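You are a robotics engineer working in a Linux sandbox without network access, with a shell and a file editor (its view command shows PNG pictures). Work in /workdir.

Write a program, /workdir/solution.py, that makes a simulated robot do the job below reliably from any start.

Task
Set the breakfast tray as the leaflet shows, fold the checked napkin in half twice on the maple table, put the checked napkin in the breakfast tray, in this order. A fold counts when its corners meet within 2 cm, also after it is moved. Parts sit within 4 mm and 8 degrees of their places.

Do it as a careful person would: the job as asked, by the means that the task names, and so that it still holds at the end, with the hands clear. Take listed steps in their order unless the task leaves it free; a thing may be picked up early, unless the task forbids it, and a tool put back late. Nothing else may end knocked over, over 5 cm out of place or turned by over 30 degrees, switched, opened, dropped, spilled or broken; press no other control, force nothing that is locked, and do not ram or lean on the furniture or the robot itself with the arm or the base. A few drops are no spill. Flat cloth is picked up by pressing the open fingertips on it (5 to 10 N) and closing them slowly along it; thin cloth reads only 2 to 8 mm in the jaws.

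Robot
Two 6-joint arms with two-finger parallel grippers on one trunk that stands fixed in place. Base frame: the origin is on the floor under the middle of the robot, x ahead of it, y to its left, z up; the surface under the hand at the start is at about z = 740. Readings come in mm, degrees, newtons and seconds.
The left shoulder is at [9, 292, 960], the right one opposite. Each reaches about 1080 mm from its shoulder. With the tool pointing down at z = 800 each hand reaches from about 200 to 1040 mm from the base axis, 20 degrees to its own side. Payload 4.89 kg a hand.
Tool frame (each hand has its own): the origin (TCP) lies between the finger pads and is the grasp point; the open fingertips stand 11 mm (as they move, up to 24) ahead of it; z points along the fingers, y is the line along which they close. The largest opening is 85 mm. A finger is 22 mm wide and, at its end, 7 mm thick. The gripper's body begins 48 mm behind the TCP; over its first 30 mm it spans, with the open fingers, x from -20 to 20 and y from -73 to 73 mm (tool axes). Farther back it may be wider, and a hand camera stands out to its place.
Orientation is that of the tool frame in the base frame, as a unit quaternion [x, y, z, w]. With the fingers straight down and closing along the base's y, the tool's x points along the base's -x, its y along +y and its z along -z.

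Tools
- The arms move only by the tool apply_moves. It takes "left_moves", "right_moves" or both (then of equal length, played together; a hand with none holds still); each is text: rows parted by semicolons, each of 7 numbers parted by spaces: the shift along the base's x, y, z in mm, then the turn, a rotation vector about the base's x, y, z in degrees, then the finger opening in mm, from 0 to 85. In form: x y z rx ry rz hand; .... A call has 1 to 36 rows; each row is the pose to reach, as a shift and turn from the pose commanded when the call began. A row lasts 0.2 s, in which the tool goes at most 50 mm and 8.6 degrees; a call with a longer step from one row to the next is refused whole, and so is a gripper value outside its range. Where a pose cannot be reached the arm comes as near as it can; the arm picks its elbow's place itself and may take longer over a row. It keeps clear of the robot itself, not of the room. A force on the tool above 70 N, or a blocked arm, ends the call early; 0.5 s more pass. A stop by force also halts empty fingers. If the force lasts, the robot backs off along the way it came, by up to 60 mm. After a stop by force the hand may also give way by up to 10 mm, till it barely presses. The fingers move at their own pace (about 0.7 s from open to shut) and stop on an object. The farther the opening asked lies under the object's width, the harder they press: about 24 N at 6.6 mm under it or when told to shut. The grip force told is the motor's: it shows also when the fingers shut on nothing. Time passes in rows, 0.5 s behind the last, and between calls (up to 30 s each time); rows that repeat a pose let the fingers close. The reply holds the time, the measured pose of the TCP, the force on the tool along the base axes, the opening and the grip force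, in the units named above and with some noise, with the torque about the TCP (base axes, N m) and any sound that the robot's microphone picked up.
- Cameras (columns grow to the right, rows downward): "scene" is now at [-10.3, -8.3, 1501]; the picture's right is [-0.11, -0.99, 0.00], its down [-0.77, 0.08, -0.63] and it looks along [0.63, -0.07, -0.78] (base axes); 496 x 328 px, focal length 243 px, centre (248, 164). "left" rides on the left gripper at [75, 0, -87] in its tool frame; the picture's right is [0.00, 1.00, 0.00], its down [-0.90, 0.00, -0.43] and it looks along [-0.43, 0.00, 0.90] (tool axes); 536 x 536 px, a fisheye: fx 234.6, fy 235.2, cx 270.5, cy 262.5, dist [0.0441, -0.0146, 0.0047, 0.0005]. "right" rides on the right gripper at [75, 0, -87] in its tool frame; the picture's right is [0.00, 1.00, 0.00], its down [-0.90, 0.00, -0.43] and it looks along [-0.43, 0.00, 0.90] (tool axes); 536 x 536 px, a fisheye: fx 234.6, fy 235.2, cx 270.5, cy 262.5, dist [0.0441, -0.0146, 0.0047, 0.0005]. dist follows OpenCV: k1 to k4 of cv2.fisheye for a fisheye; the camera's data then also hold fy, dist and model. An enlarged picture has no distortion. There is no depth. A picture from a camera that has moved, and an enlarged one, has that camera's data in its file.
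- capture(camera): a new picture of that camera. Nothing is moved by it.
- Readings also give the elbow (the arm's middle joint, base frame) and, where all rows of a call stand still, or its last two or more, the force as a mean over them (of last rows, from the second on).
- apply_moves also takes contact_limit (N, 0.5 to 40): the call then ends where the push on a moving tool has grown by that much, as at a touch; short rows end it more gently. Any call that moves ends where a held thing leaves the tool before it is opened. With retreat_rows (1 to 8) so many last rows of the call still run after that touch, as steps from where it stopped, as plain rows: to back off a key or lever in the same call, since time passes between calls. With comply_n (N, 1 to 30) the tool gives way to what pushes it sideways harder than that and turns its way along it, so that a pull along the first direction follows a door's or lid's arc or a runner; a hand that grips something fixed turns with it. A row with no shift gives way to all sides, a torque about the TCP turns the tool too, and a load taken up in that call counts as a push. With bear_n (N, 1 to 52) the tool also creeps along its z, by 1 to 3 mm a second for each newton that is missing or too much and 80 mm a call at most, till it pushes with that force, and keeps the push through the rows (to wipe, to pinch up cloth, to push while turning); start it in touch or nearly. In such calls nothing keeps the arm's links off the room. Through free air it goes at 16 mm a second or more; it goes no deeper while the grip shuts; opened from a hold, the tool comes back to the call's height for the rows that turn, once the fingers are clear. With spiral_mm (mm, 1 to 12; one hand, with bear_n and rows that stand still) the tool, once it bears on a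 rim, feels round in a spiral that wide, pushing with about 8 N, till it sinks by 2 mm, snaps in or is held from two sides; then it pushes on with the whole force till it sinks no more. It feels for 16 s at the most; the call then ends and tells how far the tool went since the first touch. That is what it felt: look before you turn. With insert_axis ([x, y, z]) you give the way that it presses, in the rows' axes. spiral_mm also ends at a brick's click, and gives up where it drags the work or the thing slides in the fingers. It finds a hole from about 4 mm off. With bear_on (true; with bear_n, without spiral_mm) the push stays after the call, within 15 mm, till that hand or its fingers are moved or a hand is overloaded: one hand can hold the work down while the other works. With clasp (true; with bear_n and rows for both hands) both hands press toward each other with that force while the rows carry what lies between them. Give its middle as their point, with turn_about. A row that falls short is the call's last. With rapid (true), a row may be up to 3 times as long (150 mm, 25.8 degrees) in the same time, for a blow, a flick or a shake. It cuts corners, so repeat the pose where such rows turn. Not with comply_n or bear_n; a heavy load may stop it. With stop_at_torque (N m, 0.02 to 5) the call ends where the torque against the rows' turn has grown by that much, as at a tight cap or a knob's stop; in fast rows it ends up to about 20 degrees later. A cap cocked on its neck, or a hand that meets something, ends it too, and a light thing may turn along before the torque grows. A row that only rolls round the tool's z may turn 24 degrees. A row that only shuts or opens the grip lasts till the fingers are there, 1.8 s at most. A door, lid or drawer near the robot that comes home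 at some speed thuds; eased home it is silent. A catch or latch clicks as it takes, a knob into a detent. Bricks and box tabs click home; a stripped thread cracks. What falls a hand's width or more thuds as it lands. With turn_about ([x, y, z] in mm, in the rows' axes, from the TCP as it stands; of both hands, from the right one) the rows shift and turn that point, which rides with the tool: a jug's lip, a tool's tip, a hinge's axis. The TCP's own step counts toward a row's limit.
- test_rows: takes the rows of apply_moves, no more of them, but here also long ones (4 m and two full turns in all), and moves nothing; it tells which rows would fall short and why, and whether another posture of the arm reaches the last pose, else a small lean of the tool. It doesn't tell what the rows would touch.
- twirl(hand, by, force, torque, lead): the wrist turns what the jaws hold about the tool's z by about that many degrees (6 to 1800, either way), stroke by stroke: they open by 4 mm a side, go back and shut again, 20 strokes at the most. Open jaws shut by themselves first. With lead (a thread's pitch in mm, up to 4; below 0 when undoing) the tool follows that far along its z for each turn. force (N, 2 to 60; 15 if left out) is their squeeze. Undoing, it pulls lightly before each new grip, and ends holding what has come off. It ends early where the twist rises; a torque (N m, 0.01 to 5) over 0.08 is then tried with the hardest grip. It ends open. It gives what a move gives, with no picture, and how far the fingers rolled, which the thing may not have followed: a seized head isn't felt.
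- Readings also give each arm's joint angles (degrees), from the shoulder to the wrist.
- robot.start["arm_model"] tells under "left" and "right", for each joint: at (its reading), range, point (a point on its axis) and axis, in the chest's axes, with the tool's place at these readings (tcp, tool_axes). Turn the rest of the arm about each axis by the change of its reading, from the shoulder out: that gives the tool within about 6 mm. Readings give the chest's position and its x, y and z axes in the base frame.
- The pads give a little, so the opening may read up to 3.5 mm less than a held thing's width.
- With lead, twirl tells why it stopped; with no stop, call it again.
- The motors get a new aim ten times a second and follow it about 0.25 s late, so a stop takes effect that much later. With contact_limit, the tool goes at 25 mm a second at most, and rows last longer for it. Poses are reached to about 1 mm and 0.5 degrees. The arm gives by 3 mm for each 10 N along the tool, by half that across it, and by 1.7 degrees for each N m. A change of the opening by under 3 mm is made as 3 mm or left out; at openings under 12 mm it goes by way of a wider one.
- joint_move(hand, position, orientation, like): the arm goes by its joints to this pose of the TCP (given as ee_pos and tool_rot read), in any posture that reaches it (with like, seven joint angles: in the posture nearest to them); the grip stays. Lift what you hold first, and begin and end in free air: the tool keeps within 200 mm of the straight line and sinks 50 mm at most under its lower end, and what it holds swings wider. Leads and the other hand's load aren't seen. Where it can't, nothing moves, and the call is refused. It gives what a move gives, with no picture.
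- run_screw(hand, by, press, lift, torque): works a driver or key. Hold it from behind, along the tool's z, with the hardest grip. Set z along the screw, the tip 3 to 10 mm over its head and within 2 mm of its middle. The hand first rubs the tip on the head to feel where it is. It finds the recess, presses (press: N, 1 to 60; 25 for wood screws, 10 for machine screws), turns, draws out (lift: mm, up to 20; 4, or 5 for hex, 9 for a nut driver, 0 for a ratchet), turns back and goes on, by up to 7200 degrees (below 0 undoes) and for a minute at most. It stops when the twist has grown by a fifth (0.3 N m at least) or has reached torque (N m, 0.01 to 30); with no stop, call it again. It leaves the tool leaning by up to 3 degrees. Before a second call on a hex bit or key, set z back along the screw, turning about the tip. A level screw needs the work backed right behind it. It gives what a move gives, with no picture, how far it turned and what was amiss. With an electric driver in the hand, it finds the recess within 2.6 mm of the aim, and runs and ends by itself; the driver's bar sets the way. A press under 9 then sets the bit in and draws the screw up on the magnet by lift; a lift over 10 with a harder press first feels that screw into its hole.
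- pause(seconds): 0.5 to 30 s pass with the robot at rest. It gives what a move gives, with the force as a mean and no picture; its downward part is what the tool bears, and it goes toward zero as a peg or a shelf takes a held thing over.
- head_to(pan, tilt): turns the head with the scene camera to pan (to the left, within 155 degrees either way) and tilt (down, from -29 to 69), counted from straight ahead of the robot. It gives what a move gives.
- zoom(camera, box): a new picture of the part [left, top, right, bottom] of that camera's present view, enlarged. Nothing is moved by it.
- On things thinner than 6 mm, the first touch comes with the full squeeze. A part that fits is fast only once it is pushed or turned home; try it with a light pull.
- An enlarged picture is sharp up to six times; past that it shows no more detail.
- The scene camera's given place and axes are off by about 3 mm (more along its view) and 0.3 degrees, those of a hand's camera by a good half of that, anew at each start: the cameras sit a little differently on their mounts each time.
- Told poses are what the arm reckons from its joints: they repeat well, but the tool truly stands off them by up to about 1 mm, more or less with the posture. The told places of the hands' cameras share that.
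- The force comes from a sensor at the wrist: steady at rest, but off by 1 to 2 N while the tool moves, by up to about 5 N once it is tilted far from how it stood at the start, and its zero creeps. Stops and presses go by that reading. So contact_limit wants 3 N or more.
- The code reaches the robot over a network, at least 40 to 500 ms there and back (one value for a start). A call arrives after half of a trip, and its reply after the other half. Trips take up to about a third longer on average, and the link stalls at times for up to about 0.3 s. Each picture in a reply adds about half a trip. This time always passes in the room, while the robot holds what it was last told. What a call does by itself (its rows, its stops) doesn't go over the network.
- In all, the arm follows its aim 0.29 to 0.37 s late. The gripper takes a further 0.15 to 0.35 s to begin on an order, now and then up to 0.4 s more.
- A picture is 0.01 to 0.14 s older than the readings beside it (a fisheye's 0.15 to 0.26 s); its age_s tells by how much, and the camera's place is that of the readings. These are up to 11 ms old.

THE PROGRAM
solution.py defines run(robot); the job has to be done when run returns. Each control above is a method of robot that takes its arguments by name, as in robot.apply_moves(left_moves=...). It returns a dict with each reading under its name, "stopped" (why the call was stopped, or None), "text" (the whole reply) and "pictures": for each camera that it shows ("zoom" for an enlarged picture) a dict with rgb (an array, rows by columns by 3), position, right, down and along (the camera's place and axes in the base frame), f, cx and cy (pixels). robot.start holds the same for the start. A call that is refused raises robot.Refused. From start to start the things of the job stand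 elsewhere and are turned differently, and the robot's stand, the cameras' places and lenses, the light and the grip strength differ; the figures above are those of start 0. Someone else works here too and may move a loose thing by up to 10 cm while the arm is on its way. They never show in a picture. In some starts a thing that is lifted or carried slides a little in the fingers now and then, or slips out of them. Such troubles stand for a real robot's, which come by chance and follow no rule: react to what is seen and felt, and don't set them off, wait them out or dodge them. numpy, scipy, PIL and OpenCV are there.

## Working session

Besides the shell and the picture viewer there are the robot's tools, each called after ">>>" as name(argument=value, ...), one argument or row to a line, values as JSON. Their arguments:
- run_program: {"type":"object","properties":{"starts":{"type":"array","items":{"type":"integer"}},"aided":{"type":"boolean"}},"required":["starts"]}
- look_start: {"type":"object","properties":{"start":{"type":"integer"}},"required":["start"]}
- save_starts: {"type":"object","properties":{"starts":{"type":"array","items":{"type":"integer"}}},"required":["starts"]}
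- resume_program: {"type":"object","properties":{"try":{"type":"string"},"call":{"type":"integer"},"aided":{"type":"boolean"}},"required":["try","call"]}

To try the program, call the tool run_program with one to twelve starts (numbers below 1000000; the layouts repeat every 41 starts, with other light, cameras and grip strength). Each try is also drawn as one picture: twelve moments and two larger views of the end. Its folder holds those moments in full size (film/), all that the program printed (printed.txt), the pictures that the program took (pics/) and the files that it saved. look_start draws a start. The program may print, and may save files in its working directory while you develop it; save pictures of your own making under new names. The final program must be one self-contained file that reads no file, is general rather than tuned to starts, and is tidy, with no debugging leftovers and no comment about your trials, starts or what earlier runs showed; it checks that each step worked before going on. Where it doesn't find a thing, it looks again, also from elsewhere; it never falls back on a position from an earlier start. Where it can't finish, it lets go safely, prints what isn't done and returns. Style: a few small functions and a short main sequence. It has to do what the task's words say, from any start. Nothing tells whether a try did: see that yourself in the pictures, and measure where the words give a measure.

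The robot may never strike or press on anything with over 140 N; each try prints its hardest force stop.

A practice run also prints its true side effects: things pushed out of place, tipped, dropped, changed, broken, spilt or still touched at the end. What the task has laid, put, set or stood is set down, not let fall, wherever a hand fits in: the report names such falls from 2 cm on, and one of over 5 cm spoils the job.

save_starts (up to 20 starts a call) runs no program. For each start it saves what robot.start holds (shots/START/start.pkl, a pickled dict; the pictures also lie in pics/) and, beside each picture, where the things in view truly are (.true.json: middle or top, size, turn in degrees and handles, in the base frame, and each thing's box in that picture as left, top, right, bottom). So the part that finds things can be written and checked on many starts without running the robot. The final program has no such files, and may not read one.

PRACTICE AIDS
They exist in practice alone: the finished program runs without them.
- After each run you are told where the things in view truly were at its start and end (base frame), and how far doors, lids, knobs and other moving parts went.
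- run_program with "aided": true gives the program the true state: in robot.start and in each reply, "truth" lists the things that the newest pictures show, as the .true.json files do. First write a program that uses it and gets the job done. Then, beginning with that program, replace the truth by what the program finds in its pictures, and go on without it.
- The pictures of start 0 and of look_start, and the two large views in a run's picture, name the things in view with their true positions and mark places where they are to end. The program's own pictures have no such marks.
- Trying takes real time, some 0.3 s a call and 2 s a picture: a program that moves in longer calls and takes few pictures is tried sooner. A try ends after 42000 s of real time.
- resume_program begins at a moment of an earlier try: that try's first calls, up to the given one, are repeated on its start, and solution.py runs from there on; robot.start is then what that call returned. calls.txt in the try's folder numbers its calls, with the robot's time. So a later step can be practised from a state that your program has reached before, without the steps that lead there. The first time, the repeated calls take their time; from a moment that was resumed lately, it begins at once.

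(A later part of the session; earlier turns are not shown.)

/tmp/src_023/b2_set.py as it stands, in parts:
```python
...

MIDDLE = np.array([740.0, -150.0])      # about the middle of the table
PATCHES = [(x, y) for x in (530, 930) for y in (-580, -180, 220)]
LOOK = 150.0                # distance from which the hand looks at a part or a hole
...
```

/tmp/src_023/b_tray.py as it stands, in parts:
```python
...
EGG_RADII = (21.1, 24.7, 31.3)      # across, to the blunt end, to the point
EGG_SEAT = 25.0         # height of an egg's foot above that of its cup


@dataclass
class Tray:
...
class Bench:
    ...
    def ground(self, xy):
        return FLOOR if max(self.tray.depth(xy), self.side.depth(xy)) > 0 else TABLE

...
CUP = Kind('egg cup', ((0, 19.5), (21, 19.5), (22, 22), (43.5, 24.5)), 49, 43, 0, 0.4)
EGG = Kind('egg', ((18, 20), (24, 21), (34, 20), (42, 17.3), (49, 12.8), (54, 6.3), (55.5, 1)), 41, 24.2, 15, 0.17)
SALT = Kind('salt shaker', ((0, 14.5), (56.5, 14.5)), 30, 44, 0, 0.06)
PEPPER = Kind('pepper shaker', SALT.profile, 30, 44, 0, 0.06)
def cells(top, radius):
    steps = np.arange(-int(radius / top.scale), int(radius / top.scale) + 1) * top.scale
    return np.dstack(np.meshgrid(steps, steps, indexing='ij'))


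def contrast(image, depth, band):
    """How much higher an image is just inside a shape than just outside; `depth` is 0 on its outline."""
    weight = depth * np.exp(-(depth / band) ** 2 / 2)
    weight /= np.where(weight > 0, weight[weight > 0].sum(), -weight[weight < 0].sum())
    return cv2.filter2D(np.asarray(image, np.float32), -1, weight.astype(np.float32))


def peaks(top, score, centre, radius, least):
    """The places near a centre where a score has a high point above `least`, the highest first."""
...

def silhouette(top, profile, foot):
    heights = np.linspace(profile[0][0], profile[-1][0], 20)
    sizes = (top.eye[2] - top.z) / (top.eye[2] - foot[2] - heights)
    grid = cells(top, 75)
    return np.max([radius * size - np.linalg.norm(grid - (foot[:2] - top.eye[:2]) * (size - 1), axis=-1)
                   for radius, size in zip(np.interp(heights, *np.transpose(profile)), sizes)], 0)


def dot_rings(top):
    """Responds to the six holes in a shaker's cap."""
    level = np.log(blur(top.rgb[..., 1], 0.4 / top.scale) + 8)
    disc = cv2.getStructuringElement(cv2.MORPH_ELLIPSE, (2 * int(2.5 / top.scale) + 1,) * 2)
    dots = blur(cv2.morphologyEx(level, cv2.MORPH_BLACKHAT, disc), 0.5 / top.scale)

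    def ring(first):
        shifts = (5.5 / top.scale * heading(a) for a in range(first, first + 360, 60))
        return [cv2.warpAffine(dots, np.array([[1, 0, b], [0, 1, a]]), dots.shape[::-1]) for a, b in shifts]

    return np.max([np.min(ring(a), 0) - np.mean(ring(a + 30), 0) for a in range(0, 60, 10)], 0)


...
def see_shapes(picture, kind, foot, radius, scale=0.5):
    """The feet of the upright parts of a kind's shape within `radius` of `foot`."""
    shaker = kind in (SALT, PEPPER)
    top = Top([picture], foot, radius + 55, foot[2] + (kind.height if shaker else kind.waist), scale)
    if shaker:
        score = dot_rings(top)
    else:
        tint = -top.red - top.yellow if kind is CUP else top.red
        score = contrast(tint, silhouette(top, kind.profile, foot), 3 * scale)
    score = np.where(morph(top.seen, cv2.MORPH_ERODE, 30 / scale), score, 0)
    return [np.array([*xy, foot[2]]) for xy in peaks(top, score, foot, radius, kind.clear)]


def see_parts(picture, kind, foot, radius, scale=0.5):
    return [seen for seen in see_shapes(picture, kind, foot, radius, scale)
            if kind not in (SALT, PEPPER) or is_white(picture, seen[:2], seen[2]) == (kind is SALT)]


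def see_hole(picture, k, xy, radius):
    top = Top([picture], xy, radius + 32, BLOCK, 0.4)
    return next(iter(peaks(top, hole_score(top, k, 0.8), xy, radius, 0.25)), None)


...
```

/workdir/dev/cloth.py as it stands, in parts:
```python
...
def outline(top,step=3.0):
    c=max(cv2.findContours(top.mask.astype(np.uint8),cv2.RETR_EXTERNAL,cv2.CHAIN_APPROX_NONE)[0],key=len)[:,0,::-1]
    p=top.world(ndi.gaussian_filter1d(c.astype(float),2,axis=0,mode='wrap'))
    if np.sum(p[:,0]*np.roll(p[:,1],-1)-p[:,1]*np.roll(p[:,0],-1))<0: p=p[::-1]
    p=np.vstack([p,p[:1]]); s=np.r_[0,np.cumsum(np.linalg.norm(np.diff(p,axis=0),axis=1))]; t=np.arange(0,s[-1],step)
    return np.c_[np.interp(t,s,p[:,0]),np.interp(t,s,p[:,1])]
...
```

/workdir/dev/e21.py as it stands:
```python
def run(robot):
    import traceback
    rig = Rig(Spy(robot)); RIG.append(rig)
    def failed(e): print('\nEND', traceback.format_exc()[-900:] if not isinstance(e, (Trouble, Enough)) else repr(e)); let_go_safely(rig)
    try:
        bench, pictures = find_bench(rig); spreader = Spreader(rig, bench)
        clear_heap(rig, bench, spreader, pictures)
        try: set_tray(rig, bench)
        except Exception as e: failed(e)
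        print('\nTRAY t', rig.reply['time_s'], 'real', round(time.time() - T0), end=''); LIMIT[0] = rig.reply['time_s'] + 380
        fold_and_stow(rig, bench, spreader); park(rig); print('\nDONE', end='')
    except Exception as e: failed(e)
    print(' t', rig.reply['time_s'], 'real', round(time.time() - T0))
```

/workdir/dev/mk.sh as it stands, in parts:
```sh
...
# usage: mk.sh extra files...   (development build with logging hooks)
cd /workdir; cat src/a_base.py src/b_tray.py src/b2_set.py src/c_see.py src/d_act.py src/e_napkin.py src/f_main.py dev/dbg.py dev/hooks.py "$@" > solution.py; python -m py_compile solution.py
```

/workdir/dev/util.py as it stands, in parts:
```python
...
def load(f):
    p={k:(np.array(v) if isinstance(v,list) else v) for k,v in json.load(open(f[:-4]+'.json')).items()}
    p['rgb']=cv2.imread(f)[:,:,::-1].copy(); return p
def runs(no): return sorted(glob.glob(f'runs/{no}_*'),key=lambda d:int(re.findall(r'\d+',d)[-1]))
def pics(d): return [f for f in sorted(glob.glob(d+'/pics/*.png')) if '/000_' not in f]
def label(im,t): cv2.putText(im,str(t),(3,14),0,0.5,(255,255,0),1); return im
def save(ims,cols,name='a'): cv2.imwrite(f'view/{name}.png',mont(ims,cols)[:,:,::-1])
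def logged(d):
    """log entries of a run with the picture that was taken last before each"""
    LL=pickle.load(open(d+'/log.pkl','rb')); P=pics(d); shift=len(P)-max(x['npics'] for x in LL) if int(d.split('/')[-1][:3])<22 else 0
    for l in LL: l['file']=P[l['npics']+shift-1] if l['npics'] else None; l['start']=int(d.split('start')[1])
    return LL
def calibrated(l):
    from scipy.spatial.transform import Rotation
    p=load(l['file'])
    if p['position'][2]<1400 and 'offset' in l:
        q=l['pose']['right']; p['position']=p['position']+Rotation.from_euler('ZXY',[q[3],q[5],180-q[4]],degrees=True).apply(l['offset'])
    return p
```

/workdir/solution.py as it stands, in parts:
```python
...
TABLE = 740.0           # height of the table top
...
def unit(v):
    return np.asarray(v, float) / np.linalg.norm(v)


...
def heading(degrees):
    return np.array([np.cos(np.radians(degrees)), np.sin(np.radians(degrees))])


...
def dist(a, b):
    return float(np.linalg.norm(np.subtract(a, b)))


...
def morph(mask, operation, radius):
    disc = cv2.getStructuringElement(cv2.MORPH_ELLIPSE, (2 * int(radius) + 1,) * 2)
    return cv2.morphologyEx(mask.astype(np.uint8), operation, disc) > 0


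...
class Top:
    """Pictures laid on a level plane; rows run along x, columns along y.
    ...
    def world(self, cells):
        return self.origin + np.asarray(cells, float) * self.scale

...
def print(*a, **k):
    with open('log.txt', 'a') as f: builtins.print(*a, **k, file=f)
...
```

```bash
cd /workdir; python - <<'E'
import sys; sys.path.insert(0,'dev'); from util import *
import solution as S
ims=[]
for d,a,b in (('runs/027_start25',48,66),):
    P=pics(d)
    for f in P[a:b]:
        p=load(f); im=p['rgb']; k=250/max(im.shape[:2]); im=cv2.resize(im,None,fx=k,fy=k,interpolation=cv2.INTER_AREA); o=np.zeros((250,250,3),np.uint8); o[:im.shape[0],:im.shape[1]]=im; ims.append(label(o,os.path.basename(f)))
save(ims,6)
print(json.load(open('shots/25/pics/000_scene.true.json'))['things'][3:7])
E
for s in 3 26; do grep -v '^    egg' runs/022_start$s/log.txt | cut -c1-200 | tail -8; done; grep -v '^    egg' runs/023_start3/log.txt | cut -c1-200 | tail -8
```

```text
[{'name': 'egg cup', 'centre': [727.0, 4.0, 766.0], 'size': [49.0, 49.0, 44.0], 'yaw': -90.0, 'tilt': 0, 'foot_top_z': [744.0, 788.0], 'box': [209, 127, 219, 138]}, {'name': 'boiled egg', 'centre': [837.0, 4.0, 772.0], 'size': [42.0, 40.0, 56.0], 'yaw': -90.0, 'tilt': 3, 'foot_top_z': [743.0, 801.0], 'box': [208, 114, 216, 123]}, {'name': 'small salt shaker', 'centre': [642.0, 4.0, 772.0], 'size': [30.0, 30.0, 57.0], 'yaw': -90.0, 'tilt': 0, 'foot_top_z': [744.0, 801.0], 'box': [212, 138, 220, 150]}, {'name': 'small pepper shaker', 'centre': [643.0, 84.0, 772.0], 'size': [30.0, 30.0, 57.0], 'yaw': -90.0, 'tilt': 0, 'foot_top_z': [744.0, 801.0], 'box': [196, 141, 204, 153]}]
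calib [-1.5,0.7] [-4,0.8] [0,-0.2]
egg cu t17 c16 found [-12.6,2.5] tilt 12 see [0.1,0.7] w 48.1  w 48.1 seat [1.4,-0.2] False high [-0.4,-0.2,0.7]  sits
egg cu t52 c33 found [-12.8,0.3] tilt 11 see [0.5,0.3] w 47.7  w 47.7 seat [-0.2,0.2] False high [-0.3,-0.3,1.1]  sits
egg    t84 c50 found [-17,0.1] tilt 13 see [1.2,0.9] w 41.4  w 41.1 seat [1.8,0.8] [1.5,1.3] high [0.7,0.1,5.2]  rel [0,1,6]
egg    t223 c133 found [-17.5,-0.8] tilt 23 see [2.7,1.4] w 41.4  w 41.4 seat [0.2,0.9] [1.8,2.1] high [1.2,-0.3,6.4]  rel [1,0,6]
salt s t362 c216 found [-11.8,1.4] tilt 12 see [0.7,1.3] w 30.0  w 30.0 seat [-1.4,-1.1] False high [-6.7,0.5,1.1]  NOT SEEN
END no loose salt shaker is to be seen
 t 433.7 real 2031
egg cu t37 c33 found [-3.8,6.4] tilt 1 see [0.4,-0.2] w 47.9  w 47.9 seat [0.2,0.3] False high [0.6,-0.1,0.7]  sits
egg    t62 c50 found [-1.9,5.9] tilt 12 see [0.2,0.2] w 41.0  w 41.0 seat [1.3,0.8] [1.8,0.9] high [0.5,-0.2,5.2]  rel [2,1,5]
egg    t113 c88 found [-1.9,7] tilt 22 see [0.5,-0.3] w 41.8  w 40.7 seat [1.8,1.1] [2.9,1.3] high [0.7,-0.3,6.4]  rel [3,0,6]
salt s t202 c156 found [-5.3,6.3] tilt 0 see [0.5,-0.2] w 29.5  w 29.5 seat [-1,-1.4] False high [-6.5,0,1]  NOT SEEN
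salt s t248 c179 found ?
salt s t261 c188 found ?
END no loose salt shaker is to be seen
 t 281.5 real 1461
egg cu t88 c52 found [-12.3,0.4] tilt 11 see [0.5,0.6] w 47.7  w 46.6 seat [-1.4,-1] False high [-0.2,0.1,-1]  sits [2,2.4]
egg    t121 c69 found [-16.9,0.1] tilt 13 see [1.3,0.8] w 41.4  w 41.4 seat [1.4,0.3] [1.4,2] high [-0.6,-0.1,5.2]  rel [0,1,5]
egg    t187 c107 found [-17.5,-1] tilt 23 see [2.9,1.7] w 41.4  w 41.4 seat [-0.4,0.3] [2,2.4] high [0,0,6.4]  rel [0,0,7]
salt s t278 c160 found [-11.3,1.6] tilt 12 see [0.6,1.5] w 30.0  [STOP call 167: stopped in row 21 (right hand): the held thing left the tool; the comm] w 24.1 seat [-2.2,-1.8] False
salt s t309 c182 found ?
salt s t329 c203 found [-5.6,2.4] tilt 12 see [1,0] w 29.6  w 29.6 seat [-1.9,-1.5] False [STOP call 216: stopped in row 2 (right hand): it sank and bears again, or is held fro] high [-0.5,-1.9,0.7]  
END Trouble('no loose salt shaker is to be seen')
 t 395.9 real 1676
```

View /workdir/view/a.png

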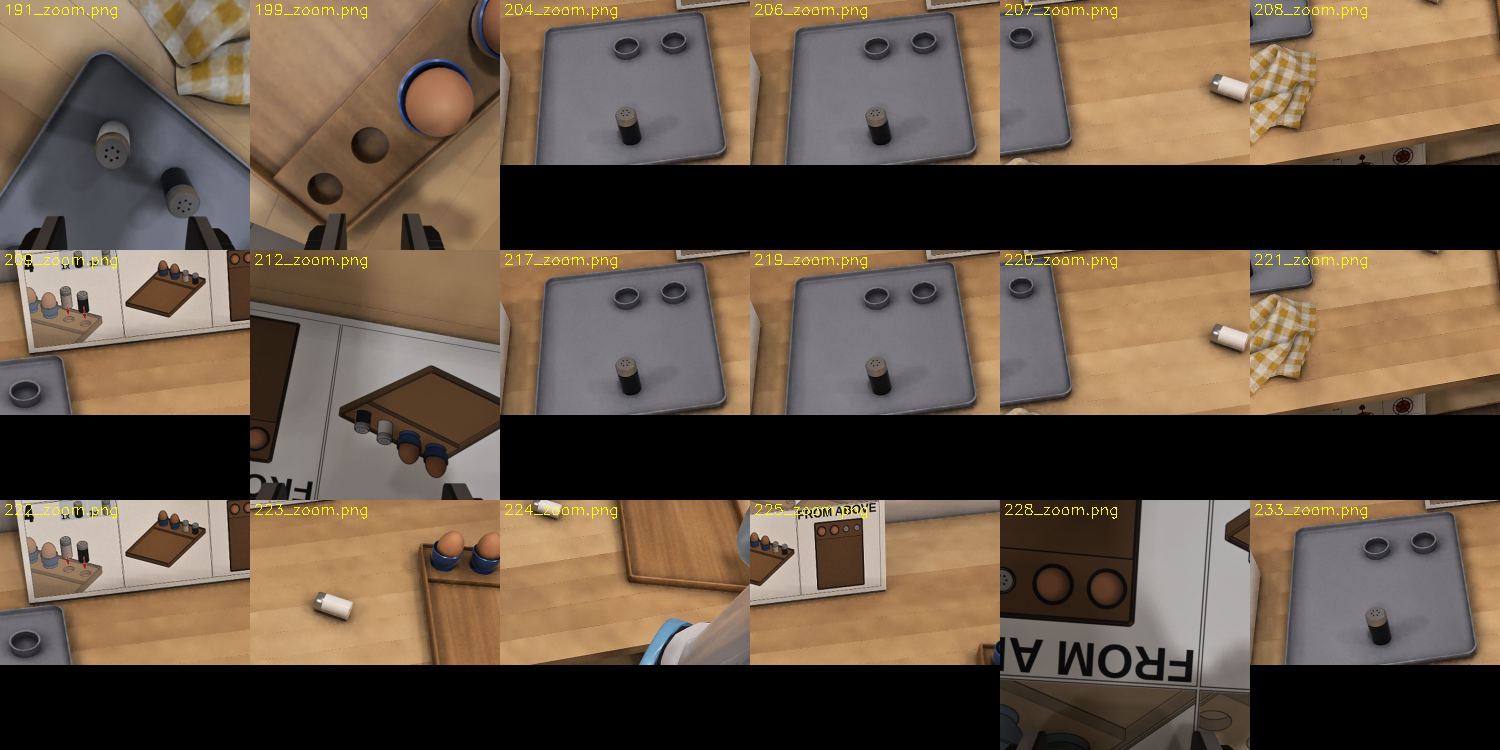

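```bash
cd /workdir; python - <<'E'
import re
p='src/b_tray.py'; s=open(p).read()
old=s[s.index("def silhouette("):s.index("def dot_rings(")]
new='''def silhouette(top, profile, foot, axis=UP):
    """How far the cells around the foot of a round part lie inside its outline."""
    side, turns = unit(np.cross(axis, (1, 1, 1))), np.array([heading(a) for a in range(0, 360, 5)])
    ring = turns @ np.array([side, np.cross(axis, side)])
    rays = np.vstack([foot + height * axis + radius * ring for height, radius in profile]) - top.eye
    points = top.eye[:2] + rays[:, :2] * (top.z - top.eye[2]) / rays[:, 2:] - foot[:2]
    return np.min((points @ turns.T).max(0) - cells(top, 75) @ turns.T, axis=-1)


def colour(top, kind):
    """An image in which a kind of part stands out: cups are blue, eggs reddish, the salt is white, the pepper black."""
    blue = top.light - top.red - top.yellow
    return {CUP.name: -top.red - top.yellow, EGG.name: top.red,
            SALT.name: np.clip(blue, 0, 0.6), PEPPER.name: np.clip(-blue - 0.8, 0, 0.6)}[kind.name]


'''
s=s.replace(old,new)
s=s.replace('''        tint = -top.red - top.yellow if kind is CUP else top.red
        score = contrast(tint, silhouette(top, kind.profile, foot), 3 * scale)''','''        score = contrast(colour(top, kind), silhouette(top, kind.profile, foot), 3 * scale)''')
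s=s.replace('''def see_hole(''','''def see_blots(pictures, kind):
    """Places on the table with a kind's colour and size, whichever way up the part is; the clearest first."""
    top = Top(pictures, MIDDLE, 700, TABLE + 20, 2.0)
    return peaks(top, contrast(colour(top, kind), 20 - np.linalg.norm(cells(top, 60), axis=-1), 8), MIDDLE, 700, 0.1)


def see_fallen(picture, kind, ground):
    """The middle of a cup or shaker near a place and the way from its foot to its top, if it does not stand upright."""
    top = Top([picture], ground, 85, ground[2] + 20, 0.8)
    body = kind.profile if kind is CUP else ((0, 14.5), (44.5, 14.5))

    def fit(axis):
        middle = ground + UP * (kind.height / 2 if axis[2] else np.mean(np.transpose(kind.profile)[1]))
        foot = middle - axis * kind.height / 2
        score = contrast(colour(top, kind), silhouette(top, body, foot, axis), 2)
        score += 0.3 * contrast(-top.yellow, silhouette(top, kind.profile, foot, axis), 2)
        score *= morph(top.seen, cv2.MORPH_ERODE, 12)
        found = top.world(np.unravel_index(score.argmax(), score.shape))
        return score.max(), np.r_[found + (middle - foot)[:2], middle[2]], axis

    score, middle, axis = max(map(fit, [UP, -UP] + [np.r_[heading(a), 0] for a in range(0, 360, 10)]), key=lambda f: f[0])
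    return (middle, axis) if score > 0.25 and axis[2] < 1 else None


def see_hole(''')
s=s.replace("EGG_SEAT = 25.0         # height of an egg's foot above that of its cup\n","EGG_SEAT = 25.0         # height of an egg's foot above that of its cup\nMIDDLE = np.array([740.0, -150.0])      # about the middle of the table\nUP = np.array([0.0, 0.0, 1.0])\n")
open(p,'w').write(s)
p='src/b2_set.py'; s=open(p).read()
s=s.replace("MIDDLE = np.array([740.0, -150.0])      # about the middle of the table\n","")
open(p,'w').write(s)
E
cp solution.py /tmp/sol027.py; sh dev/mk.sh dev/traylog.py dev/clothlog.py dev/e21.py
cat > dev/t_sil.py <<'E'
import sys; sys.path.insert(0,'dev'); sys.path.insert(0,'.'); sys.path.insert(0,'/tmp')
from util import *; import solution as S; import sol027 as O; import time
# upright parts in recorded glances: old and new detector against the truth; see_fallen must say None
res={}
for no in sys.argv[1:]:
  for d in runs(no):
    for l in logged(d):
        if l['tag']!='glance': continue
        pt=l['point']
        for kind,ok,name in ((S.CUP,O.CUP,'egg cup'),(S.EGG,O.EGG,'boiled egg'),(S.SALT,O.SALT,'small salt shaker'),(S.PEPPER,O.PEPPER,'small pepper shaker')):
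            T=[t for t in l['truth'] if t['name']==name and S.dist(t['centre'][:2],pt[:2])<25]
            if not T or abs(pt[2]-S.FLOOR-kind.waist)>0.6: continue
            p=calibrated(l); foot=np.r_[pt[:2],S.FLOOR]; t=np.array(T[0]['centre'][:2])
            a,b=O.see_parts(p,ok,foot,32),S.see_parts(p,kind,foot,32)
            t0=time.time(); f=kind is not S.EGG and S.see_fallen(p,kind,foot); t0=time.time()-t0
            if f or len(a)!=len(b): print(no,l['start'],round(l['t']),name,len(a),len(b),f,round(t0,1))
            if a and b: res.setdefault(name,[]).append(np.r_[np.linalg.norm(a[0][:2]-t),np.linalg.norm(b[0][:2]-t),np.linalg.norm(a[0]-b[0]),t0])
for k,v in res.items(): print(k,len(v),np.mean(v,0).round(2),np.max(v,0).round(2))
E
time python dev/t_sil.py 027
```

```text
027 5 290 small salt shaker 1 1 (array([ 775.  , -378.6 ,  772.75]), array([-0., -0., -1.])) 1.3
egg cup 80 [1.76 1.77 0.02 1.23] [4.29 4.29 0.22 1.67]
boiled egg 28 [2.03 1.9  0.18 0.  ] [7.78 7.83 0.71 0.  ]
small salt shaker 24 [1.2  1.2  0.   1.25] [2.1  2.1  0.   1.54]
small pepper shaker 22 [1.17 1.17 0.   1.25] [2.05 2.05 0.   1.51]
real	3m13.327s
user	2m26.341s
sys	0m49.507s
```

```bash
cd /workdir && wc -l src/*.py
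```

```text
  265 src/a_base.py
  252 src/b2_set.py
  297 src/b_tray.py
  238 src/c_see.py
  410 src/d_act.py
  210 src/e_napkin.py
   26 src/f_main.py
 1698 total
```

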